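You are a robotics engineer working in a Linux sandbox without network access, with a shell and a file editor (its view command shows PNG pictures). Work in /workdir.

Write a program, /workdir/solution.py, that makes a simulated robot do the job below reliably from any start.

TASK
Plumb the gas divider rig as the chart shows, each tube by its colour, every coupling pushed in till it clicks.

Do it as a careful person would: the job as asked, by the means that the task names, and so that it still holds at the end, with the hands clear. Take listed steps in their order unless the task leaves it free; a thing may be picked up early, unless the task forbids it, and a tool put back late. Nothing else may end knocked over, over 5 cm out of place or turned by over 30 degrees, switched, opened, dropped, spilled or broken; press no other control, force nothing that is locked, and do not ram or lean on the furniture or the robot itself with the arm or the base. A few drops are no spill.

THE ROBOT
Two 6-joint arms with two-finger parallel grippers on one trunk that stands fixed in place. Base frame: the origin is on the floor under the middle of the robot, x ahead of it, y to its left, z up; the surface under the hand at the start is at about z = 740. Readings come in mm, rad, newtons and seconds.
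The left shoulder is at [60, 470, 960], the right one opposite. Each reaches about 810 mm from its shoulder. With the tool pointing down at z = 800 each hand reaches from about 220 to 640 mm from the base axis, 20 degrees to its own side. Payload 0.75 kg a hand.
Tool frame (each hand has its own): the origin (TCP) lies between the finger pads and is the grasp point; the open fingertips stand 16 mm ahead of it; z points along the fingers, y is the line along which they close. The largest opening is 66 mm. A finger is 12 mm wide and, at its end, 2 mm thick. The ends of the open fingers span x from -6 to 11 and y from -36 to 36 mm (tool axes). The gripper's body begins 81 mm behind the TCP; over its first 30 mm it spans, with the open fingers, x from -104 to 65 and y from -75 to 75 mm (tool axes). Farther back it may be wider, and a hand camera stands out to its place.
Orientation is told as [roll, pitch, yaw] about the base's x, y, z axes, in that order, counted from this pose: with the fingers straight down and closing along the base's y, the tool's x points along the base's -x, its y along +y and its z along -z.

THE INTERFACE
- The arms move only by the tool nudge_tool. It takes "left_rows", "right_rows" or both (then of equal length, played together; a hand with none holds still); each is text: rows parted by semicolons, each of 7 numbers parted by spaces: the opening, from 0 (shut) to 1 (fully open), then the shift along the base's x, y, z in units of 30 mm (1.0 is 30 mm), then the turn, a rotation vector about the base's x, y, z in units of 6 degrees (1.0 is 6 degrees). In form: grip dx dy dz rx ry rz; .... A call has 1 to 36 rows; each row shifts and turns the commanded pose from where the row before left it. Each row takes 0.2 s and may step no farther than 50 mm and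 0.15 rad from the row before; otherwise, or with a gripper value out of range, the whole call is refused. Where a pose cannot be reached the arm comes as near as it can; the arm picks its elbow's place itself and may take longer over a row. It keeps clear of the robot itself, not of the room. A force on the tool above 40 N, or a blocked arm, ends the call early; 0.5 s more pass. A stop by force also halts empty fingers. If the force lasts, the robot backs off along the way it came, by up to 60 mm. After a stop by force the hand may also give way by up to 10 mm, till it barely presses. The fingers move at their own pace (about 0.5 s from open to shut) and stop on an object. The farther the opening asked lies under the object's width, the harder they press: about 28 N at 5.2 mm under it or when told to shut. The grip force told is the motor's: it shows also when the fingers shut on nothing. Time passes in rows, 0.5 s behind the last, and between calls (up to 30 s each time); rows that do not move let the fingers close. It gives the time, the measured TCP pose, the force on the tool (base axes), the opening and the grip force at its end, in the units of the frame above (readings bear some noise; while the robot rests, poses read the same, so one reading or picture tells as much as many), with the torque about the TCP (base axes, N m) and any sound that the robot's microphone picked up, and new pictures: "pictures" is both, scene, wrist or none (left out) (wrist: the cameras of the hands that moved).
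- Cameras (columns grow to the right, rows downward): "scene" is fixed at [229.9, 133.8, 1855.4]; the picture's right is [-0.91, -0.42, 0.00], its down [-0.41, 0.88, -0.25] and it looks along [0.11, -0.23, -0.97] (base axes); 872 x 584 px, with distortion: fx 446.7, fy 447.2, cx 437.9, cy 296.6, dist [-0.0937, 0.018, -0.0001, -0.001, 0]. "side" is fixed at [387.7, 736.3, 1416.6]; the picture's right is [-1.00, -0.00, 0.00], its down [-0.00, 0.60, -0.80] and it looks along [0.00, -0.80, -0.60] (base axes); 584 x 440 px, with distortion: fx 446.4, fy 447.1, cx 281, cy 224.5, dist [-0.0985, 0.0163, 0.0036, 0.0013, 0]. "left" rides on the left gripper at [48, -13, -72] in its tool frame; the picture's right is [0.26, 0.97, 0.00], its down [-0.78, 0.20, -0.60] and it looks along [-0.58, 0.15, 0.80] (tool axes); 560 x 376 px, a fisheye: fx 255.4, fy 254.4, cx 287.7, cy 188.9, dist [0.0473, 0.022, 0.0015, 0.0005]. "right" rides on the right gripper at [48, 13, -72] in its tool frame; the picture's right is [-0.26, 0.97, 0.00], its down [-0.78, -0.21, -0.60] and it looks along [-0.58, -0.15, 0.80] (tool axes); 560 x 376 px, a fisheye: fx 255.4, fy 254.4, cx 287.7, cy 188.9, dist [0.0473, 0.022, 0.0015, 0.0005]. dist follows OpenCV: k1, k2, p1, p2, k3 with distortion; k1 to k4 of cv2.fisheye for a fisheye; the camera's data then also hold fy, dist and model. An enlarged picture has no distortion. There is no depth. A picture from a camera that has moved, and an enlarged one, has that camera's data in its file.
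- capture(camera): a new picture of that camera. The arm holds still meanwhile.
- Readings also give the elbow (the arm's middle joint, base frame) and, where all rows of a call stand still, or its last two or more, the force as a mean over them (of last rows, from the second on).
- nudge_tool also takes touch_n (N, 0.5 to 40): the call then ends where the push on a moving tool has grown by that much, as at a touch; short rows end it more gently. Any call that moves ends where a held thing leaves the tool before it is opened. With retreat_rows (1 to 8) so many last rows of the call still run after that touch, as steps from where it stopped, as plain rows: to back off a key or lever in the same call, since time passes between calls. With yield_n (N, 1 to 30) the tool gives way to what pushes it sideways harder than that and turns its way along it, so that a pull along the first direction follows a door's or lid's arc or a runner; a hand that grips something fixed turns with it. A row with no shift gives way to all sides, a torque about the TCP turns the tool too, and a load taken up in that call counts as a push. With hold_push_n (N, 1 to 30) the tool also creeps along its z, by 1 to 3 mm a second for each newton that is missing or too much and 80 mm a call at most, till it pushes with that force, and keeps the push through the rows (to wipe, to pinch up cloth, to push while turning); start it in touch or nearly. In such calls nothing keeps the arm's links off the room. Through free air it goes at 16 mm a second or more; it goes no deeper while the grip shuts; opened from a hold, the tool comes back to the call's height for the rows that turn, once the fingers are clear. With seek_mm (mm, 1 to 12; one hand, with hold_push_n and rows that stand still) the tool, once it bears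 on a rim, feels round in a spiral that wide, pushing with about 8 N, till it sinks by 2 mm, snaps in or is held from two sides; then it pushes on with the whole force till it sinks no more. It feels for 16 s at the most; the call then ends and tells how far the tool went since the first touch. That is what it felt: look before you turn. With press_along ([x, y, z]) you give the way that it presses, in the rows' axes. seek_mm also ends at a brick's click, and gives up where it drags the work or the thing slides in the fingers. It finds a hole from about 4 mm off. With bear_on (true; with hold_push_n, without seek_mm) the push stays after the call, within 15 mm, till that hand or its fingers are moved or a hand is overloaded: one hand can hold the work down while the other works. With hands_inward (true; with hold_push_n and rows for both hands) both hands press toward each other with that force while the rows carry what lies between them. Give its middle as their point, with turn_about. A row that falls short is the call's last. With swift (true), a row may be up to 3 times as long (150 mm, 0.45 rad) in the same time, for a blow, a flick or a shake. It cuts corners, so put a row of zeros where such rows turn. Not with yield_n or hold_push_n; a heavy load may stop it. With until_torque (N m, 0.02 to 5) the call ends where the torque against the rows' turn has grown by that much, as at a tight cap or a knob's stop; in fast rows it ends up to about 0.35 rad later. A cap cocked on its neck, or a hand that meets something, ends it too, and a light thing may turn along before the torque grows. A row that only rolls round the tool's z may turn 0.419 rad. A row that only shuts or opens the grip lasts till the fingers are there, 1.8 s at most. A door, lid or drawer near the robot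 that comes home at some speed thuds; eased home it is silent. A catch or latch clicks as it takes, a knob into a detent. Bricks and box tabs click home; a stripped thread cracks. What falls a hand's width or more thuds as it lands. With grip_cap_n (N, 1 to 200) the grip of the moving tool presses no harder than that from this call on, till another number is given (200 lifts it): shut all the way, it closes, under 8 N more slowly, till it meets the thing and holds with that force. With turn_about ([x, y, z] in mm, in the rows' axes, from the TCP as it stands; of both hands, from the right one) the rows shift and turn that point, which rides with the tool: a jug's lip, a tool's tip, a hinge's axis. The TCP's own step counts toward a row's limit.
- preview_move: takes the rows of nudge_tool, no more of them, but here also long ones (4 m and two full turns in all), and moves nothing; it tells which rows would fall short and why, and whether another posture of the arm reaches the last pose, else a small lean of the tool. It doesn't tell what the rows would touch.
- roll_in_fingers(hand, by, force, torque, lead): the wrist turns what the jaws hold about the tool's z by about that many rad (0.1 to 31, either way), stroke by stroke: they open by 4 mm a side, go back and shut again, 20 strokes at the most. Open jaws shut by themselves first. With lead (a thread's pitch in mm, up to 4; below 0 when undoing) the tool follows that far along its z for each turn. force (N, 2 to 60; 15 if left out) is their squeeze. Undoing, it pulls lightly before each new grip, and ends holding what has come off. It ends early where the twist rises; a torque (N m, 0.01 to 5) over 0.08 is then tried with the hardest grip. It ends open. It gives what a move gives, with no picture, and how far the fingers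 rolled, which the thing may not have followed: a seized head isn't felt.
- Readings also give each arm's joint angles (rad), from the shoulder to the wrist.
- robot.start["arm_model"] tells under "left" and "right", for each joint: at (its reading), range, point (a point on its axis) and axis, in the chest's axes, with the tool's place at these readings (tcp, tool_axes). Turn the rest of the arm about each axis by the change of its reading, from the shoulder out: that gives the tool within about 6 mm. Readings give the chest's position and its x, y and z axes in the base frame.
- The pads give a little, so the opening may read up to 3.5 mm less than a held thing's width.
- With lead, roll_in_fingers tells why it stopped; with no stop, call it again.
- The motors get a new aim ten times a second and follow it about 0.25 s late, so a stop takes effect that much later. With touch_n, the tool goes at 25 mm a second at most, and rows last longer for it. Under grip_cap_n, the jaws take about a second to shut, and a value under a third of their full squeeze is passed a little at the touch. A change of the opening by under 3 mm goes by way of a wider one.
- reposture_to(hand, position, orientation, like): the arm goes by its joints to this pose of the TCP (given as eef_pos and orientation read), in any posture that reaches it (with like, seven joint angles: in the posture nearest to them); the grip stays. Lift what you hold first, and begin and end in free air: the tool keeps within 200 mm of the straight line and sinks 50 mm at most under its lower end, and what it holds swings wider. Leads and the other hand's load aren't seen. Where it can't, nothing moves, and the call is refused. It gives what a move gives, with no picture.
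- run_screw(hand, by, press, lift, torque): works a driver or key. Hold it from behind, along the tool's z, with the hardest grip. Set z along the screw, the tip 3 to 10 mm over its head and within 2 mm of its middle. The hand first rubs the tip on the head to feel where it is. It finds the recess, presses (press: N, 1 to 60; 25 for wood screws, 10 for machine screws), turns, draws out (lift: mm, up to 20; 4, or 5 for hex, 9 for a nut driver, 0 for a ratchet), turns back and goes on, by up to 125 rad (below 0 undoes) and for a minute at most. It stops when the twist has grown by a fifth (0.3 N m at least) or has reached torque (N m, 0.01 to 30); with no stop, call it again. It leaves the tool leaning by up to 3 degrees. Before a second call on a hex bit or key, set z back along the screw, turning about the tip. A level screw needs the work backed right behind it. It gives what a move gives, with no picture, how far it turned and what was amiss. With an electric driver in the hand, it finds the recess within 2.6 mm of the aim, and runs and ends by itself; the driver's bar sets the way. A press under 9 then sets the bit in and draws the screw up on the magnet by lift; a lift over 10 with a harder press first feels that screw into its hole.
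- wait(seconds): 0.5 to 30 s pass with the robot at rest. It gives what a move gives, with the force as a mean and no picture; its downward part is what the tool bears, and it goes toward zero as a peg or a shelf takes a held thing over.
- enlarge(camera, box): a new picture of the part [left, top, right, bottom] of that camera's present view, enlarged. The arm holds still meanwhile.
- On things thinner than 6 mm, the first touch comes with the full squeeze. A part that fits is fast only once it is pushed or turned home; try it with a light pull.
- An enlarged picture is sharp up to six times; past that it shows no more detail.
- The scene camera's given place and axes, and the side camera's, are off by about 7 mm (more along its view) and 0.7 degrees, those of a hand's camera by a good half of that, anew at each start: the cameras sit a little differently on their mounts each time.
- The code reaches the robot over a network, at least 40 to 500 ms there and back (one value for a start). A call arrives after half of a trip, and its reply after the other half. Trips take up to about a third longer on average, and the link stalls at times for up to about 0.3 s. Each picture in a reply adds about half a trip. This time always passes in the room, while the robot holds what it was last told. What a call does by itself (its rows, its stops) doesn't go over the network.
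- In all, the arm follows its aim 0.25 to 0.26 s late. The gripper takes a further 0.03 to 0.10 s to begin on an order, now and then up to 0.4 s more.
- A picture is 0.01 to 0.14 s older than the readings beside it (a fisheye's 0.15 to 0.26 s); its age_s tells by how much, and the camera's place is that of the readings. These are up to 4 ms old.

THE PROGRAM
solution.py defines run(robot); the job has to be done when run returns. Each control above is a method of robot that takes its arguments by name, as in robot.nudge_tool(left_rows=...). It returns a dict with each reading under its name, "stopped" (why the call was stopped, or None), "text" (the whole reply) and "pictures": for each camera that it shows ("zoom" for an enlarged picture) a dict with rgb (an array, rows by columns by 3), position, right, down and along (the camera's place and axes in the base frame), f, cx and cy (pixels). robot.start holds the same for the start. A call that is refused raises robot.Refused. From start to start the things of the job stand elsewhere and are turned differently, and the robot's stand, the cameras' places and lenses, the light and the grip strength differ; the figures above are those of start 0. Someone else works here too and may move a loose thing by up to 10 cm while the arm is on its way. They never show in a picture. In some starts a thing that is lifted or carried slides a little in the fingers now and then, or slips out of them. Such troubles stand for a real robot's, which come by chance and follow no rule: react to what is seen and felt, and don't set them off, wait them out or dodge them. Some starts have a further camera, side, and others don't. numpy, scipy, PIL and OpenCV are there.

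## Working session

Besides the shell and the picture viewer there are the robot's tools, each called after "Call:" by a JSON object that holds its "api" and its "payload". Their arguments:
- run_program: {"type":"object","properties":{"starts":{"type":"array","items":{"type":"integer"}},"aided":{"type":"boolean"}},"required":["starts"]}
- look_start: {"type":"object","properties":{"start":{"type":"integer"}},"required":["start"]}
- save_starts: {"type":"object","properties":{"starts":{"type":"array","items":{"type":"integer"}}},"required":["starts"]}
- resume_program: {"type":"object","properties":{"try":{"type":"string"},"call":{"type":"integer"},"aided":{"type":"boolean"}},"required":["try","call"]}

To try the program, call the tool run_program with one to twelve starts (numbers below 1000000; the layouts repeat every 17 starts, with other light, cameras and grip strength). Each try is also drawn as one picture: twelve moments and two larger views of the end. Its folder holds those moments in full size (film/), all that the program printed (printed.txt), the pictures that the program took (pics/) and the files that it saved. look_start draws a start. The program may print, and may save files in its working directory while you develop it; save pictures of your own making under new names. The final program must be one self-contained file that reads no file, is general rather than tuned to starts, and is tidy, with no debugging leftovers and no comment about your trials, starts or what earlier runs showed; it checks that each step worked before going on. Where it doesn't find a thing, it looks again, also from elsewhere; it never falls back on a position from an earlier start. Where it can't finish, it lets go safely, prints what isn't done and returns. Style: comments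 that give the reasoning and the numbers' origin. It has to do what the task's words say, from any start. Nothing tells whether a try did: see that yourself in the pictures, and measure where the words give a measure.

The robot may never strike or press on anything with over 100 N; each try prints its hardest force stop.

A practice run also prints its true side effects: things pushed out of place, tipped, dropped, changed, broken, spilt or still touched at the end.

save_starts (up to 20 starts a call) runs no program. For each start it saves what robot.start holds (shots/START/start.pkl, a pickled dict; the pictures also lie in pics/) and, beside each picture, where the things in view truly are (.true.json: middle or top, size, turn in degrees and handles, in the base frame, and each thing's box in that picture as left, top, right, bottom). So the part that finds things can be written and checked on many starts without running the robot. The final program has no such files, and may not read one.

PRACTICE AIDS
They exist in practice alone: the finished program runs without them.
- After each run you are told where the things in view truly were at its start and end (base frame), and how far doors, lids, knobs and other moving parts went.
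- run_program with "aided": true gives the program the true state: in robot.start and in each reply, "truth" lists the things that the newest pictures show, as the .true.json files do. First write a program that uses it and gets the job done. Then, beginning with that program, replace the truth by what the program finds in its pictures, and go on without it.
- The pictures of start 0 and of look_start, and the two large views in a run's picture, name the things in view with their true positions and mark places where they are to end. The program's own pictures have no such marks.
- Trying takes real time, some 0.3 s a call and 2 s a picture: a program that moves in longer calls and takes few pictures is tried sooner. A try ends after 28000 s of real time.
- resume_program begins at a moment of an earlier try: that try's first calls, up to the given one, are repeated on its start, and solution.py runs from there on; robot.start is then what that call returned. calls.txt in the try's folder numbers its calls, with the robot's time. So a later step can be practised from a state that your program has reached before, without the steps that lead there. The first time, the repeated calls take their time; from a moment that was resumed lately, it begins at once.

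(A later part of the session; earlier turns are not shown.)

View /workdir/v/a.png

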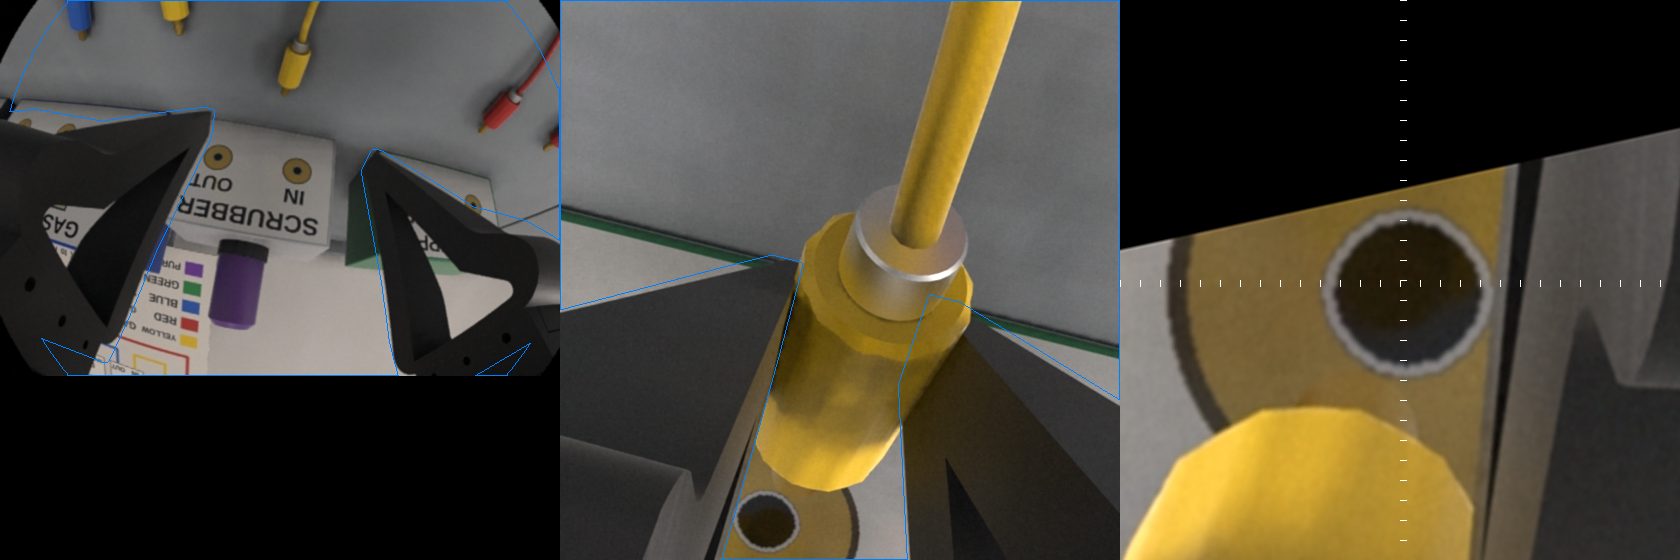

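```bash
cd /workdir && ls -la && ls runs && cat build.sh && wc -l src/*.py && cat src/a_base.py
```

```text
total 120
drwxr-xr-x  9 agent agent  4096 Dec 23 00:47 .
drwxr-xr-x 22 root  root   4096 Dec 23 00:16 ..
drwxr-xr-x  2 agent agent  4096 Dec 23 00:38 __pycache__
-rw-r--r--  1 agent agent  1293 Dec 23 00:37 an1.py
-rw-r--r--  1 agent agent   548 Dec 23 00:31 an2.py
-rw-r--r--  1 agent agent  3154 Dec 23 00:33 an3.py
-rw-r--r--  1 agent agent  2318 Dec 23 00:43 an4.py
-rw-r--r--  1 agent agent  1790 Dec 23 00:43 an5.py
-rwxr-xr-x  1 agent agent    46 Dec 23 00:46 build.sh
-rw-r--r--  1 agent agent 24381 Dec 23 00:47 core.py
-rw-r--r--  1 agent agent  5269 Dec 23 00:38 dev.py
-rw-r--r--  1 agent agent   714 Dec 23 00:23 mont.py
-rw-r--r--  1 agent agent  1283 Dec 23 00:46 off.py
drwxr-xr-x  2 agent agent  4096 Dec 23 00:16 pics
drwxr-xr-x 12 agent agent  4096 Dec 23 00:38 runs
drwxr-xr-x 22 agent agent  4096 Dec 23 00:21 shots
-rw-r--r--  1 agent agent  1421 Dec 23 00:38 solution.py
drwxr-xr-x  2 agent agent  4096 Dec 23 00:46 src
drwxr-xr-x  3 agent agent  4096 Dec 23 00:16 start0
-rw-r--r--  1 agent agent  1736 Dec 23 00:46 t1.py
-rw-r--r--  1 agent agent  1096 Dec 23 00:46 t2.py
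-rw-r--r--  1 agent agent  1796 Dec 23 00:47 t3.py
drwxr-xr-x  2 agent agent  4096 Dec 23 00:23 v
-rw-r--r--  1 agent agent  3904 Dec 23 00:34 vis.py
002_start1
003_start15
004_start1
005_start15
005_start9
006_start10
006_start3
006_start4
006_start8
007_start15
#!/bin/sh
cd /workdir; cat src/*.py > core.py
  177 src/a_base.py
  321 src/b_vision.py
  498 total
"""Plumbs the gas divider rig: five coloured tubes, ten push-in couplings.

The arms' readings are degrees off, so the program first calibrates each arm and its camera on the rig's row of
ports and on its own fingertips.  Then, one coupling at a time, it maps the bench with the hand cameras, picks a
coupling that lies free, measures it in the fingers, aims it at its port and pushes till it clicks.

Lengths are in mm and angles in rad, unless a name or a comment says degrees.  A pose is (position, 3 x 3 axes).
"""
import itertools

import cv2
import numpy as np
from scipy.ndimage import map_coordinates
from scipy.optimize import least_squares
from scipy.spatial import cKDTree

DEG = np.pi / 180
X, Y, Z = np.eye(3)

# ---------------------------------------------------------------------------------------------------------------
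# The things of the job.  Sizes are measured in calibrated pictures; where the things stand is found anew each time.

BENCH = 740.0
# Rig frame: origin on the bench under the leftmost port, x into the front panels, y to the left, z up.
PORT_NAMES = ['supply SPAN', 'supply AIR', 'scrubber IN', 'scrubber OUT', 'divider SPAN', 'divider AIR',
              'divider MIX', 'flow meter IN', 'flow meter OUT', 'analyser feed IN']
PORTS = np.array([[0, -s, 40.0] for s in (0, 74, 184, 250, 344, 412, 480, 574, 640, 752)])
RING_RADIUS = 13.0          # outer edge of the dark line round a port's brass disc
BRASS_RADIUS = 12.0         # inner edge of that line
BORE_RADIUS = 3.6           # the dark middle
# The five cases and the scrubber's cartridge, as (low corner, high corner).
CASES = np.array([[[0, -112, 0], [80, 38, 100]], [[0, -282, 0], [80, -152, 100]], [[0, -517, 0], [100, -307, 140]],
                  [[0, -672, 0], [90, -542, 160]], [[0, -802, 0], [80, -702, 100]],
                  [[12, -240, 0], [62, -194, 170]]], float)
HUES = {'red': 0, 'yellow': 47, 'green': 135, 'blue': 215, 'purple': 275}      # degrees, after white balance
BRASS_HUE = 40

# A coupling along its own axis, counted from the middle of its coloured body: (from, to, radius).
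BODY, COLLAR, STEM = (-14.0, 14.0, 7.2), (-20.0, -14.0, 4.5), (14.0, 28.0, 3.0)
TUBE_RADIUS = 2.0
LYING = BENCH + 7.0         # height of the axis of a coupling on the bench

# ---------------------------------------------------------------------------------------------------------------
# The hand, in the tool frame.  For a finger, y counts outward from the inner face of its tip.

# Three straight edges of a finger that its camera sees against the room: front, tip and rear.
FINGER_EDGES = np.array([[[-1.25, 0, 16], [-12.0, 2.9, -15]], [[8.45, 0, 16], [-1.25, 0, 16]],
                         [[12.9, 11.1, -5], [8.45, 2.65, 16]]])
# Cross sections of a finger, from the tip up: z, x from, x to, y from, y to.
FINGER = np.array([[16, -1.3, 8.5, 0, 2.7], [-30, -17, 18.2, 4.3, 21], [-37, -19.5, 24.5, 5, 25],
                   [-47, -23, 27, 6, 30], [-62, -23, 22, 7, 34]])
# The slide bar, the hand camera and the housing that stands out ahead, as (low corner, high corner).
HAND_BOXES = np.array([[[-40, -35, -96], [38, 35, -81]], [[-22, -75, -96], [22, 75, -62]],
                       [[36, -27, -92], [65, 27, -62]], [[-116, -24, -135], [-84, 24, -95]],
                       [[-84, -24, -140], [-60, 24, -106]]], float)
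# Middle of the pads, 5 mm from their end: there lies a coupling's axis when the fingertips touch the bench.
PAD = np.array([3.5, 0, 11.0])


class Setback(Exception):
    """A step didn't work; the job goes on from a fresh look at the bench."""


def unit(v):
    return v / np.maximum(np.linalg.norm(v, axis=-1, keepdims=True), 1e-12)


def rotation(vector):
    return cv2.Rodrigues(np.asarray(vector, float))[0]


def rotation_vector(axes):
    sine = np.array([axes[2, 1] - axes[1, 2], axes[0, 2] - axes[2, 0], axes[1, 0] - axes[0, 1]]) / 2
    return unit(sine) * np.arctan2(np.linalg.norm(sine), (np.trace(axes) - 1) / 2)


def wrap(angle):
    return (angle + np.pi) % (2 * np.pi) - np.pi


def heading(yaw, pitch=0.0, roll=0.0):
    """Axes whose x points along yaw, raised by pitch, and rolled about that line."""
    return rotation(Z * yaw) @ rotation(-Y * pitch) @ rotation(X * roll)


def hand_axes(yaw, tilt, roll=0.0):
    """Tool axes with the fingers pointing down, swung forward by tilt, and rolled about the level line along yaw."""
    return heading(yaw, 0, roll) @ rotation(-Y * tilt) @ np.diag([-1.0, 1.0, -1.0])


def to_world(pose, points):
    return pose[0] + points @ pose[1].T


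def to_local(pose, points):
    return (points - pose[0]) @ pose[1]


def between(a, b, share):
    return a[0] + share * (b[0] - a[0]), rotation(share * rotation_vector(b[1] @ a[1].T)) @ a[1]


def grid(*ranges):
    return np.stack(np.meshgrid(*ranges, indexing='ij'), -1).reshape(-1, len(ranges))


# ---------------------------------------------------------------------------------------------------------------
# Arms

class Arm:
    """One arm's kinematics, calibration and newest readings.

    Its six angles are: waist, upper arm from the vertical, elbow bend, forearm roll, wrist bend and wrist roll.
    What the readings are off by is, to about 0.2 degrees, a fixed offset in each of them.
    """

    # How far a joint's command must lead before friction lets it move; measured by reversing in 1 mm steps.
    DEAD_BAND = np.array([2.5, 13.0, 7.5, 1.5, 4.0, 1.5]) * 1e-3

    def __init__(self, name, start):
        self.name = name
        self.side = 1 if name == 'left' else -1
        model = start['arm_model'][name]
        shoulder, elbow, wrist = (np.array(model['point'][i]) for i in (1, 3, 5))
        self.shoulder = shoulder + np.array(start['chest position'])
        self.upper, self.fore = np.linalg.norm(elbow - shoulder), np.linalg.norm(wrist - elbow)
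        self.hand = np.linalg.norm(np.array(model['tcp']) - wrist)
        self.offsets = np.zeros(6)
        self.lead = np.zeros(6)         # where in its dead band each joint's command stands
        self.grip = 1.0
        self.read(start)
        picture = start['pictures'][name]
        told = self.forward(self.read_angles)
        self.told_mount = to_local(told, np.array(picture['position'])), told[1].T @ camera_axes(picture)
        self.mount = self.told_mount

    def read(self, reply):
        roll, pitch, yaw = reply[self.name + '_orientation']
        axes = heading(yaw, -pitch, roll) @ np.diag([-1.0, 1.0, -1.0])
        bent_back = reply[self.name + '_joint angles'][5] < 0
        self.read_angles = self.inverse((np.array(reply[self.name + '_eef_pos']), axes), bent_back)
        self.opening = reply[self.name + '_opening']
        self.force = np.array(reply[self.name + '_ft_force'])

    @property
    def angles(self):
        return self.read_angles + self.offsets

    @property
    def pose(self):
        return self.forward(self.angles)

    def forward(self, q):
        waist = rotation(Z * q[0])
        fore = waist @ rotation(Y * (q[1] + q[2]))
        axes = fore @ rotation(Z * q[3]) @ rotation(Y * q[4]) @ rotation(Z * q[5])
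        elbow = self.shoulder + self.upper * waist @ np.array([np.sin(q[1]), 0, np.cos(q[1])])
        return elbow + self.fore * fore[:, 2] + self.hand * axes[:, 2], axes

    def inverse(self, pose, bent_back=False):
        """The angles for a pose, elbow up.  Out of reach the arm comes out straight, which strain() refuses."""
        x, y, z = pose[0] - self.hand * pose[1][:, 2] - self.shoulder
        cosine = (x * x + y * y + z * z - self.upper ** 2 - self.fore ** 2) / (2 * self.upper * self.fore)
        bend = np.arccos(np.clip(cosine, -1, 1))
        lean = np.arctan2(np.hypot(x, y), z) - np.arctan2(self.fore * np.sin(bend),
                                                          self.upper + self.fore * np.cos(bend))
        waist = np.arctan2(y, x)
        m = (rotation(Z * waist) @ rotation(Y * (lean + bend))).T @ pose[1]
        s = -1 if bent_back else 1
        return np.array([waist, lean, bend, np.arctan2(s * m[1, 2], s * m[0, 2]),
                         s * np.arccos(np.clip(m[2, 2], -1, 1)), np.arctan2(s * m[2, 1], -s * m[2, 0])])

    def camera(self, read_angles, offsets=None):
        tool = self.forward(read_angles + (self.offsets if offsets is None else offsets))
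        return to_world(tool, self.mount[0]), tool[1] @ self.mount[1]
```

```bash
cd /workdir && cat src/b_vision.py
```

```text
# ---------------------------------------------------------------------------------------------------------------
# Pictures

def camera_axes(picture):
    u, _, vt = np.linalg.svd(np.array([picture['right'], picture['down'], picture['along']], float).T)
    return u @ vt


class Lens:
    """Pixels from directions in the camera's own axes and back, for a fisheye or an enlarged picture."""

    def __init__(self, picture):
        self.focal = np.array([picture['f'], picture.get('fy', picture['f'])], float)
        self.centre = np.array([picture['cx'], picture['cy']], float)
        self.fisheye = np.array(picture['dist']) if picture.get('model') == 'fisheye' else None
        self.size = np.array(picture['rgb'].shape[1::-1])

    def _bend(self, angle):
        return angle * np.polyval(np.r_[self.fisheye[::-1], 1], angle * angle)

    def pixels(self, points):
        if self.fisheye is None:
            flat = points[..., :2] / np.maximum(points[..., 2:], 1e-3)
        else:
            off_axis = np.linalg.norm(points[..., :2], axis=-1, keepdims=True)
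            flat = unit(points[..., :2]) * self._bend(np.arctan2(off_axis, points[..., 2:]))
        return flat * self.focal + self.centre

    def rays(self, pixels):
        flat = (np.asarray(pixels, float) - self.centre) / self.focal
        if self.fisheye is None:
            return unit(np.concatenate([flat, np.ones_like(flat[..., :1])], -1))
        table = np.linspace(0, 1.6, 800)
        angle = np.interp(np.linalg.norm(flat, axis=-1, keepdims=True), self._bend(table), table)
        return np.concatenate([unit(flat) * np.sin(angle), np.cos(angle)], -1)


class View:
    """A hand camera's picture, white-balanced, with the arm's readings at that moment."""

    def __init__(self, arm, picture):
        self.arm, self.read_angles, self.opening = arm, arm.read_angles, arm.opening
        self.lens = Lens(picture)
        rgb = cv2.GaussianBlur(np.asarray(picture['rgb'], np.float32), (0, 0), 0.6)
        # Bench, panels and walls are grey and fill most of any picture, so the median colour is the cast.
        sample = rgb[::4, ::4].reshape(-1, 3) + 1
        sample = sample[sample.min(1) > 0.5 * np.percentile(sample.min(1), 85)]
        self.rgb = rgb / np.median(sample / sample.mean(1, keepdims=True), 0).astype(np.float32)
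        self.grey = self.rgb.mean(2)
        self.level = float(np.median(sample))
        self.hsv = cv2.cvtColor(self.rgb, cv2.COLOR_RGB2HSV)
        self.place()

    def place(self):
        """Sets the tool's and the camera's pose by the arm's present calibration."""
        self.tool = self.arm.forward(self.read_angles + self.arm.offsets)
        self.pose = self.arm.camera(self.read_angles)

    def project(self, points):
        return self.lens.pixels(to_local(self.pose, points))

    def rays(self, pixels):
        return self.lens.rays(pixels) @ self.pose[1].T

    def at_height(self, pixels, height):
        rays = self.rays(pixels)
        return self.pose[0] + rays * (height - self.pose[0][2]) / np.minimum(rays[..., 2:], -1e-3)

    def scale(self, points):
        """Pixels to a millimetre at these points."""
        local = to_local(self.pose, points)
        return self.lens.focal[0] / (local[..., 2] if self.lens.fisheye is None else np.linalg.norm(local, axis=-1))

    def mask(self, hue, width=22, saturation=0.33):
        h, s, v = cv2.split(self.hsv)
        return ((abs((h - hue + 180) % 360 - 180) < width) & (s > saturation)
                & (s * v > 0.13 * self.level)).astype(np.uint8)

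    def tint(self, hue):
        """How much of this hue each pixel has.  It is linear in the light, so blur doesn't shift its edges."""
        h, s, v = cv2.split(self.hsv)
        return s * v * np.clip(2.2 - abs((h - hue + 180) % 360 - 180) / 18, 0, 1) / self.level

    def seen(self):
        """1 where the picture shows the room, 0 on the fingers and outside the fisheye's circle."""
        seen = np.ones(self.grey.shape, np.uint8)
        if self.lens.fisheye is not None:
            seen = cv2.circle(seen * 0, tuple(int(c) for c in self.lens.centre), int(1.14 * self.lens.focal[0]), 1, -1)
        for side, (a, b) in itertools.product((1, -1), zip(FINGER, FINGER[1:])):
            corners = np.vstack([grid(s[1:3], side * (s[3:5] + self.opening / 2), s[:1]) for s in np.linspace(a, b, 5)])
            hull = cv2.convexHull(self.lens.pixels(to_local(self.arm.mount, corners)).clip(-5e3, 5e3).astype(np.int32))
            cv2.fillConvexPoly(seen, hull, 0)
        return cv2.erode(seen, np.ones((5, 5), np.uint8))


def sample(image, pixels, outside=np.nan):
    return map_coordinates(image, [pixels[..., 1], pixels[..., 0]], np.float32, order=1, cval=outside)


def fit_outline(outline, image, start, spread, reaches, least_step, prior=None):
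    """Moves a model till its outline lies on the image's edges.

    outline(x) gives a function from parameters to the pixels of the edge points in sight at x, and for each point
    the direction in which the image should fall.  Edges are sought within each of the reaches (pixels) in turn.
    Gives the parameters, and which points ended on an edge.
    """
    x = np.array(start, float)
    prior = x.copy() if prior is None else prior
    half = max(0.8, reaches[-1] / 3)
    for reach in reaches:
        pixels_at, normals = outline(x)
        pixels = pixels_at(x)
        offsets = np.linspace(-reach, reach, 41 + 2 * int(reach))
        probes = pixels[:, None] + offsets[:, None] * normals[:, None]
        across = half * normals[:, None]
        along = across[..., ::-1] * [1, -1]
        steps = np.nan_to_num(sum(sample(image, probes + k * along - across) - sample(image, probes + k * along + across)
                                  for k in (-1, 0, 1)) / 3)
        best = (steps * (1 - 0.3 * (offsets / reach) ** 2)).argmax(1)
        index = np.arange(len(best))
        edges, weights = probes[index, best], np.clip(steps[index, best] / least_step - 0.5, 0, 1)
        noise = reach / 5

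        def misses(y):
            return ((pixels_at(y) - edges) * normals).sum(1) / noise

        x = least_squares(lambda y: np.r_[soften(misses(y)) * weights, (y - prior) / spread], x, x_scale=spread,
                          max_nfev=8).x
    return x, (abs(misses(x)) < 2) & (weights > 0.3)


def soften(misses):
    """Residuals whose squares grow only logarithmically (Cauchy's loss), so that wrong matches count little."""
    return np.sign(misses) * np.sqrt(np.log1p(misses * misses))


def left_normals(pixels, ahead):
    return unit(ahead - pixels)[:, ::-1] * [-1, 1]


def fit_mount(view):
    """The camera's true place on the hand, from the edges of the open fingers, and the share of them found."""
    points, ahead = [], []
    for side, ((a, b), count) in itertools.product((1, -1), zip(FINGER_EDGES, (14, 6, 12))):
        line = np.linspace(a + 0.12 * (b - a), a + 0.88 * (b - a), count) + Y * view.opening / 2
        points.append(line * [1, side, 1])
        ahead.append((line + side * 0.01 * (b - a)) * [1, side, 1])
    points, ahead = np.vstack(points), np.vstack(ahead)
    told = view.arm.told_mount

    def mount(x):
        return told[0] + x[:3], told[1] @ rotation(x[3:])

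    def pixels_at(x, which=points):
        return view.lens.pixels(to_local(mount(x), which))

    normals = left_normals(pixels_at(np.zeros(6)), pixels_at(np.zeros(6), ahead))
    dark = -np.minimum(view.grey / view.level, 0.9)
    # The mount is off by about 4 mm each way; try all shifts up to four times that, then refine the best.
    shifts = grid(*[np.arange(-16, 16.1, 1.0)] * 3)
    trial = view.lens.pixels((points[::2] - told[0] - shifts[:, None]) @ told[1])
    pixel = view.lens.focal[0] / 100
    falls = sample(dark, trial - pixel * normals[::2], 0) - sample(dark, trial + pixel * normals[::2], 0)
    start = np.r_[shifts[falls.clip(-0.1, 0.3).sum(1).argmax()], 0, 0, 0]
    x, found = fit_outline(lambda x: (pixels_at, normals), -view.grey / view.level, start,
                           np.r_[[4.0] * 3, [0.2 * DEG] * 3], pixel * np.array([1.5, 0.8, 0.5]), 0.05, np.zeros(6))
    return mount(x), found.mean()


# ---------------------------------------------------------------------------------------------------------------
# Ports

def find_discs(view):
    """Pixels of the middles of brass ellipses with a dark middle."""
    brass = view.mask(BRASS_HUE, 20, 0.27)
    middles = []
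    for contour in cv2.findContours(brass, cv2.RETR_EXTERNAL, cv2.CHAIN_APPROX_NONE)[0]:
        if len(contour) < 14:
            continue
        middle, (short, long), angle = cv2.fitEllipse(contour)
        if not 0.3 * long < short or short < 3 or not np.all((np.array(middle) > long / 2)
                                                             & (middle < view.lens.size - long / 2)):
            continue
        rim = contour[:, 0] - np.array(middle)
        radii = np.linalg.norm(rim @ rotation(Z * angle * DEG)[:2, :2] / [short / 2, long / 2], axis=1)
        darker = sample(view.rgb[..., 0], np.array([middle]))[0] / np.median(sample(view.rgb[..., 0], middle + 0.7 * rim))
        if np.sqrt(np.mean((radii - 1) ** 2)) * short / 2 < 0.42 + 0.005 * short and darker < 0.85:
            middles.append(middle)
    return np.array(middles).reshape(-1, 2)


def name_discs(view, discs):
    """Which port each disc is, as {port: pixel}, from the row's uneven spacing alone.

    A camera that is turned wrongly shows the row under a projective map.  Each three discs matched to three ports
    give such a map; the right one brings at least three more discs onto ports.
    """
    points = view.at_height(discs, BENCH + PORTS[0, 2])[:, :2]
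    order = np.argsort(-points[:, 1])
    points, discs = points[order], discs[order]
    places = -PORTS[:, 1]
    triples = places[np.array(list(itertools.combinations(range(len(places)), 3)))]
    best, best_score = {}, 0
    for three in map(list, itertools.combinations(range(len(points)), 3)):
        along = unit(points[three[2]] - points[three[0]])
        t = (points - points[three[1]]) @ along
        in_line = abs((points - points[three[0]]) @ [along[1], -along[0]]) < 6
        if in_line.sum() < 6 or not in_line[three[1]] or np.diff(t[three]).min() < 30:
            continue
        # place = (a t + b) / (c t + 1)
        system = np.stack([np.broadcast_to(t[three], triples.shape), np.ones_like(triples), -triples * t[three]], -1)
        a, b, c = np.linalg.solve(system, triples[..., None]).transpose(1, 0, 2)
        misses = abs(((a * t + b) / (c * t + 1))[..., None] - places)
        near = (misses.min(2) < 5) & in_line
        likely = (abs(np.log(abs(a - b * c))) < 0.3) & (abs(c) < 8e-4)     # what 10 degrees of error can do
        scores = (near * (1 - misses.min(2) / 10)).sum(1) * likely[:, 0] * (near.sum(1) >= 6)
        k = scores.argmax()
        if scores[k] > best_score:
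            best_score, best = scores[k], {int(misses[k, i].argmin()): discs[i] for i in np.flatnonzero(near[k])}
    return best


def rig_pose(x):
    return np.array([x[0], x[1], BENCH]), rotation(Z * x[2])


def fit_port(view, middle, axes, hidden):
    """Where a port truly is by this close view, and how many edge points say so.  hidden(pixels) masks the coupling."""
    angles = np.linspace(0, 2 * np.pi, 60, endpoint=False)
    outward = np.c_[0 * angles, np.cos(angles), np.sin(angles)] @ axes.T
    # The picture darkens inward at the ring's outer edge and at the bore, and outward at the edge of the brass.
    points = np.vstack([outward * RING_RADIUS, outward * BRASS_RADIUS, outward[::2] * BORE_RADIUS])
    falls = np.vstack([-outward, outward, -outward[::2]])
    tangents = np.cross(falls, axes[:, 0])
    red = view.rgb[..., 0] / view.level
    seen = view.seen()
    pixel = view.scale(middle)

    def outline(x):
        pixels = view.project(x + points)
        keep = (sample(seen, pixels, 0) > 0.5) & ~hidden(pixels)
        normals = left_normals(pixels, view.project(x + points + 0.01 * tangents))
        normals *= np.sign(((view.project(x + points + 0.01 * falls) - pixels) * normals).sum(1))[:, None]
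        return (lambda y: view.project(y + points[keep])), normals[keep]

    pixels_at, normals = outline(middle)
    if len(normals) < 20:
        return middle, 0
    shifts = grid([0], *[np.arange(-7, 7.1, 0.35)] * 2) @ axes.T
    trial = pixels_at((middle + shifts)[:, None])
    steps = np.nan_to_num(sample(red, trial - 0.35 * pixel * normals) - sample(red, trial + 0.35 * pixel * normals))
    start = middle + shifts[steps.clip(-0.15, 0.15).sum(1).argmax()]
    x, found = fit_outline(outline, red, start, np.array([1.0, 3.0, 3.0]), pixel * np.array([0.7, 0.5, 0.4]), 0.04, middle)
    return x, int(found.sum())


# ---------------------------------------------------------------------------------------------------------------
# Couplings

def ray_hits(origin, rays, part):
    """How far each ray goes till it meets a cylinder (from, to, radius) along x; inf where it misses."""
    low, high, radius = part
    a = (rays[:, 1:] ** 2).sum(1) + 1e-12
    b = rays[:, 1:] @ origin[1:]
    root = b * b - a * (origin[1:] @ origin[1:] - radius ** 2)
    half = np.sqrt(np.maximum(root, 0))
    ends = np.sort((np.array([[low], [high]]) - origin[0]) / (rays[:, 0] + 1e-12), 0)
    enter, leave = np.maximum((-b - half) / a, ends[0]), np.minimum((-b + half) / a, ends[1])
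    return np.where((root > 0) & (enter < leave) & (enter > 0), enter, np.inf)


def part_in_sight(view, pose, pixels, parts):
    """Index of the part of a coupling at this pose that each pixel shows, or -1."""
    origin, rays = to_local(pose, view.pose[0]), view.rays(pixels) @ pose[1]
    depths = np.array([ray_hits(origin, rays, part) for part in parts])
    return np.where(np.isfinite(depths.min(0)), depths.argmin(0), -1)


def coupling_outline(view, pose_of, seen):
    """The outline function (see fit_outline) of a coupling's coloured body."""
    rear, front, radius = BODY
    # Parts 0 and 1 are the body and its bevelled rear end, 2 the collar.  Beside the tube, which bends, and the
    # stem, whose brass looks yellow, no edge is trusted.
    parts = [(rear + 1, front, radius), (rear, front, radius - 1), COLLAR, (-45, COLLAR[0], TUBE_RADIUS + 1),
             (front, STEM[1], STEM[2] + 0.5)]
    angles = np.linspace(0, 2 * np.pi, 40, endpoint=False)
    circle = np.c_[0 * angles, np.cos(angles), np.sin(angles)]

    def outline(x):
        pose = pose_of(x)
        eye = to_local(pose, view.pose[0])
        points, tangents = [], []
        for (low, high, r), count in ((parts[0], 14), (COLLAR, 4)):
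            for end in (low, high):
                points.append(circle * r + X * end)
                tangents.append(np.cross(X, circle))
            for side in (1, -1):
                angle = np.arctan2(eye[2], eye[1]) + side * np.arccos(min(1, r / np.hypot(*eye[1:])))
                points.append(grid(np.linspace(low + 1, high - 1, count), [r * np.cos(angle)], [r * np.sin(angle)]))
                tangents.append(np.tile(X, (count, 1)))
        points, tangents = np.vstack(points), np.vstack(tangents)
        pixels = view.project(to_world(pose, points))
        normals = left_normals(pixels, view.project(to_world(pose, points + 0.01 * tangents)))
        step = 0.25 * view.scale(pose[0]) * normals
        behind, ahead = (part_in_sight(view, pose, pixels + k * step, parts) for k in (-1, 1))
        falls = np.isin(behind, (0, 1)).astype(int) - np.isin(ahead, (0, 1))
        keep = (falls != 0) & (behind < 3) & (ahead < 3) & (sample(seen, pixels, 0) > 0.5)
        return (lambda y: view.project(to_world(pose_of(y), points[keep]))), (normals * falls[:, None])[keep]

    return outline


def lying_pose(x):
    return x[:3], heading(x[3], x[4])


def held_pose(x):
    """A coupling's pose in the tool frame from its middle, the hand's tilt against it and its skew in the jaws."""
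    return x[:3], hand_axes(x[4], x[3]).T
```

```bash
cd /workdir && cat dev.py off.py mont.py && cat solution.py
```

```text
import numpy as np, pickle
from scipy.spatial.transform import Rotation as Rot
R0=np.diag([-1.,1,-1])
class Log:
    """wraps robot, logs every reply (without rgb)"""
    def __init__(s,robot):
        s._r=robot; s.start=robot.start; s.Refused=robot.Refused; s.n=0
        s._f=open('log.pkl','wb'); s._put('start',{},robot.start)
    def _put(s,name,kw,r):
        q=dict(r); q['pictures']={c:{k:v for k,v in p.items() if k!='rgb'} for c,p in r.get('pictures',{}).items()}
        pickle.dump((s.n,name,kw,q),s._f); s._f.flush()
    def __getattr__(s,name):
        f=getattr(s._r,name)
        def g(**kw):
            s.n+=1
            r=f(**kw); s._put(name,kw,r); return r
        return g
def load(run):
    out=[]
    with open(run+'/log.pkl','rb') as f:
        while True:
            try: out.append(pickle.load(f))
            except EOFError: break
    return out
def pose(r,h):
    return np.array(r[h+'_eef_pos']), Rot.from_euler('xyz',r[h+'_orientation']).as_matrix()@R0
def toolR(yaw,tilt,roll=0):
    return Rot.from_euler('z',yaw,degrees=True).as_matrix()@Rot.from_euler('x',roll,degrees=True).as_matrix()@Rot.from_euler('y',-tilt,degrees=True).as_matrix()@R0
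class Arm:
    def __init__(s,robot,h):
        s.r=robot;s.h=h;s.p,s.R=pose(robot.start,h);s.g=1.
    def go(s,p,R=None,g=None,still=1,step=35,**kw):
        p=np.array(p,float); R=s.R if R is None else R
        if g is not None:s.g=g
        d=p-s.p; w=Rot.from_matrix(R@s.R.T).as_rotvec()
        n=int(max(1,np.ceil(np.linalg.norm(d)/step),np.ceil(np.linalg.norm(w)/.12)))
        row=lambda d,w:' '.join('%.5f'%x for x in [s.g,*(d/30),*(np.degrees(w)/6)])
        rows=[row(d/n,w/n)]*n+[row(d*0,w*0)]*still
        r=s.r.nudge_tool(**{s.h+'_rows':';'.join(rows)},**kw)
        s.p,s.R=p,R
        mp,mR=pose(r,s.h)
        print(s.r.n,s.h,'cmd',p.round(1),'err',(mp-p).round(1),np.degrees(Rot.from_matrix(mR@R.T).as_rotvec()).round(2),'F',r[s.h+'_ft_force'],'op',r[s.h+'_opening'],r['stopped'],'t',r['time'])
        s.last=r
        return r
J6=[0,1,3,4,5,6]
def rotm(w):
    a=np.linalg.norm(w)
    if a<1e-12: return np.eye(3)
    k=np.asarray(w)/a;K=np.array([[0,-k[2],k[1]],[k[2],0,-k[0]],[-k[1],k[0],0]])
    return np.eye(3)+np.sin(a)*K+(1-np.cos(a))*K@K
def rotv(R): return Rot.from_matrix(R).as_rotvec()
class Kin:
    def __init__(s,start,h):
        m=start['arm_model'][h]; c=np.array(start['chest position']);A=np.array(start['chest axes']).T
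        s.at=np.array(m['at'])[J6]; s.pt=np.array(m['point'])[J6]@A.T+c; s.ax=np.array(m['axis'])[J6]@A.T
        s.ax/=np.linalg.norm(s.ax,axis=1)[:,None]
        s.tcp=A@np.array(m['tcp'])+c; s.R=Rot.from_matrix(A@np.array(m['tool_axes']).T).as_matrix(); s.rng=np.array(m['range'])[J6]
    def fk(s,q,jac=False):
        R=np.eye(3);t=np.zeros(3);P=[];W=[]
        for i in range(6):
            P.append(R@s.pt[i]+t);W.append(R@s.ax[i])
            Q=rotm(s.ax[i]*(q[i]-s.at[i])); t=t+R@(s.pt[i]-Q@s.pt[i]); R=R@Q
        p=R@s.tcp+t
        if jac:
            W=np.array(W);return p,R@s.R,np.vstack([np.cross(W,p-np.array(P)).T,W.T])
        return p,R@s.R
    def ik(s,p,R,q):
        q=np.array(q,float)
        for i in range(30):
            a,B,J=s.fk(q,True); e=np.r_[p-a,rotv(R@B.T)]
            d=np.linalg.solve(J,e); q+=d*min(1,.3/max(1e-9,abs(d).max()))
            if abs(d).max()<1e-7:break
        return q
BAND=np.array([3,15,8,2,5,2])*1e-3
class Arm2:
    def __init__(s,robot,h,off,start=None):
        s.r=robot;s.h=h;s.K=Kin(start or robot.start,h);s.off=np.radians(off);s.g=1.;s.slack=np.zeros(6);s.read(robot.start)
    def read(s,r):
        s.last=r;s.rp,s.rR=pose(r,s.h);s.q=s.K.ik(s.rp,s.rR,np.array(r[s.h+'_joint angles'])[J6]);s.p,s.R=s.K.fk(s.q+s.off)
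    def row(s,d,w): return ' '.join('%.5f'%x for x in [s.g,*(np.array(d)/30),*(np.degrees(w)/6)])
    def raw(s,rows,**kw):
        r=s.r.nudge_tool(**{s.h+'_rows':';'.join(rows)},**kw);s.read(r)
        extra=[k+': '+str(v) for k,v in r.items() if not k.startswith(('left','right','chest')) and k not in('stopped','text','time','pictures','truth')]
        print(s.r.n,s.h,'at',s.p.round(1),'F',r[s.h+'_ft_force'],'op',r[s.h+'_opening'],r[s.h+'_grasp_force'],r['stopped'],'t',r['time'],extra,flush=True)
        return r
    def go(s,p,R,g=None,still=1,step=30,n=1,tol=.5,**kw):
        if g is not None:s.g=g
        for i in range(n):
            qt=s.K.ik(np.array(p,float),R,s.q+s.off)-s.off;dq=qt-s.q
            want=np.where(abs(dq)>6e-4,BAND*np.sign(dq),s.slack);dc=dq+.8*(want-s.slack)
            a,B=s.K.fk(s.q+dc);d=a-s.rp;w=rotv(B@s.rR.T)
            m=int(max(1,np.ceil(np.linalg.norm(d)/step),np.ceil(np.linalg.norm(w)/.12)));q0=s.q
            r=s.raw([s.row(d/m,w/m)]*m+[s.row(d*0,w*0)]*still,**kw)
            mv=s.q-q0;s.slack=np.where(abs(mv)>3e-3,BAND*np.sign(mv),np.clip(s.slack+dc-mv,-BAND,BAND))
            print('     err',(s.p-p).round(1),np.degrees(rotv(s.R@R.T)).round(1))
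            if np.linalg.norm(s.p-p)<tol or r['stopped']:break
        return r
def zoomat(robot,P,cam,X,w):
    d=np.array(X)-P['position'];u=P['cx']+P['f']*(d@P['right'])/(d@P['along']);v=P['cy']+P['f']*(d@P['down'])/(d@P['along']);w=P['f']*w/(d@P['along'])
    return robot.enlarge(camera=cam,box=[int(u-w),int(v-w),int(u+w),int(v+w)])
# offline helpers: rebuild Views of a logged run
import core, glob, json, pickle, cv2, numpy as np, sys
from core import *
from dev import load
from mont import mont
np.set_printoptions(suppress=True,linewidth=200,precision=2)
def loadpic(f):
    d=json.load(open(f[:-4]+'.json')); d['rgb']=cv2.imread(f)[:,:,::-1].copy(); return d
def pics(run):
    lg=load(run);P=[(f,json.load(open(f[:-4]+'.json'))) for f in sorted(glob.glob(run+'/pics/*.png'),key=lambda f:int(f.split('/')[-1].split('_')[0]))];out=[];last=lg[0][3]
    for n,name,kw,r in lg:
        if 'left_eef_pos' in r:last=r
        for c,p in r['pictures'].items():
            for i,(f,j) in enumerate(P):
                if f.endswith(c+'.png') and np.allclose(j['position'],p['position'],atol=.01) and abs(j['f']-p['f'])<.01:
                    out.append((n,kw.get('camera',c),last,f));P.pop(i);break
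    st=dict(lg[0][3]);st['pictures']={c:loadpic(f) for n,c,_,f in out if n==0}
    return st,lg,out
def mkview(arms,p):
    n,c,r,f=p;arms[c].read(r);v=View(arms[c],loadpic(f));v.n=n;v.file=f;return v
def show(v): return np.clip(v.rgb[:,:,::-1]*110/v.level,0,255).astype(np.uint8).copy()
def dots(im,px,col=(255,0,255),r=1):
    for p in px: cv2.circle(im,tuple(int(round(a)) for a in np.clip(p,-1e4,1e4)),r,col,-1)
import sys,cv2,numpy as np
def mont(ims,cols,w=None):
    if w: ims=[cv2.resize(i,(w,int(i.shape[0]*w/i.shape[1])),interpolation=cv2.INTER_AREA if w<i.shape[1] else cv2.INTER_CUBIC) for i in ims]
    H=max(i.shape[0] for i in ims);W=max(i.shape[1] for i in ims)
    rows=(len(ims)+cols-1)//cols
    o=np.zeros((rows*H,cols*W,3),np.uint8)
    for k,i in enumerate(ims): o[k//cols*H:k//cols*H+i.shape[0],k%cols*W:k%cols*W+i.shape[1]]=i
    return o
if __name__=='__main__':
    out,cols,w=sys.argv[1],int(sys.argv[2]),int(sys.argv[3])
    ims=[]
    for f in sys.argv[4:]:
        i=cv2.imread(f); cv2.putText(i,f.split('/')[-1][:-4],(4,16),0,0.55,(0,255,255),1); ims.append(i)
    cv2.imwrite(out,mont(ims,cols,w))
import sys; sys.path.insert(0,'/workdir')
from dev import *
def run(robot):
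    sys.stdout=open('dbg.txt','w')
    robot=Log(robot);P=robot.start['pictures']
    a=Arm2(robot,'left',[1.3,-.3,.5,-1.6,-1.3,2.])
    c=np.array([440,129,747.]);yaw=-5;R=toolR(yaw,30);ax=np.array([np.cos(np.radians(yaw)),np.sin(np.radians(yaw)),0])
    G=np.array([3,0,11.]);t=c-ax*7-R@G
    a.go(t+[-20,0,80],R,still=2,pictures='wrist')
    robot.enlarge(camera='left',box=[170,70,410,270])
    a.go(t+[0,0,25],R,g=.5,still=2,n=3)
    robot.enlarge(camera='left',box=[210,60,380,230])
    a.go(t+[0,0,5],R,n=4);a.go(t,R,n=3)
    robot.enlarge(camera='left',box=[210,60,380,230])
    a.g=0;a.raw([a.row([0,0,0],np.zeros(3))])
    robot.enlarge(camera='left',box=[210,60,380,230])
    a.go(t+[-10,0,40],R)
    port=np.array([511.7,257.5,779.3]);R=toolR(0,30)
    for s in(40,20,10,4):
        a.go(port-[31+s,0,0]-R@G,R,n=4)
        r=robot.enlarge(camera='left',box=[225,70,355,200]);print([x for x in r['truth'] if x['name']=='yellow coupling'])
    zoomat(robot,P['side'],'side',port-[30,0,0],60)
    robot.capture(camera='scene')
    for i in range(10):
        r=a.raw([a.row([3,0,0],np.zeros(3))]+[a.row([0,0,0],np.zeros(3))]*2)
        if i%3==1:r=robot.enlarge(camera='left',box=[225,70,355,200]);print([x for x in r['truth'] if x['name']=='yellow coupling'])
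    zoomat(robot,P['side'],'side',port-[30,0,0],60)
    sys.stdout.flush()
```

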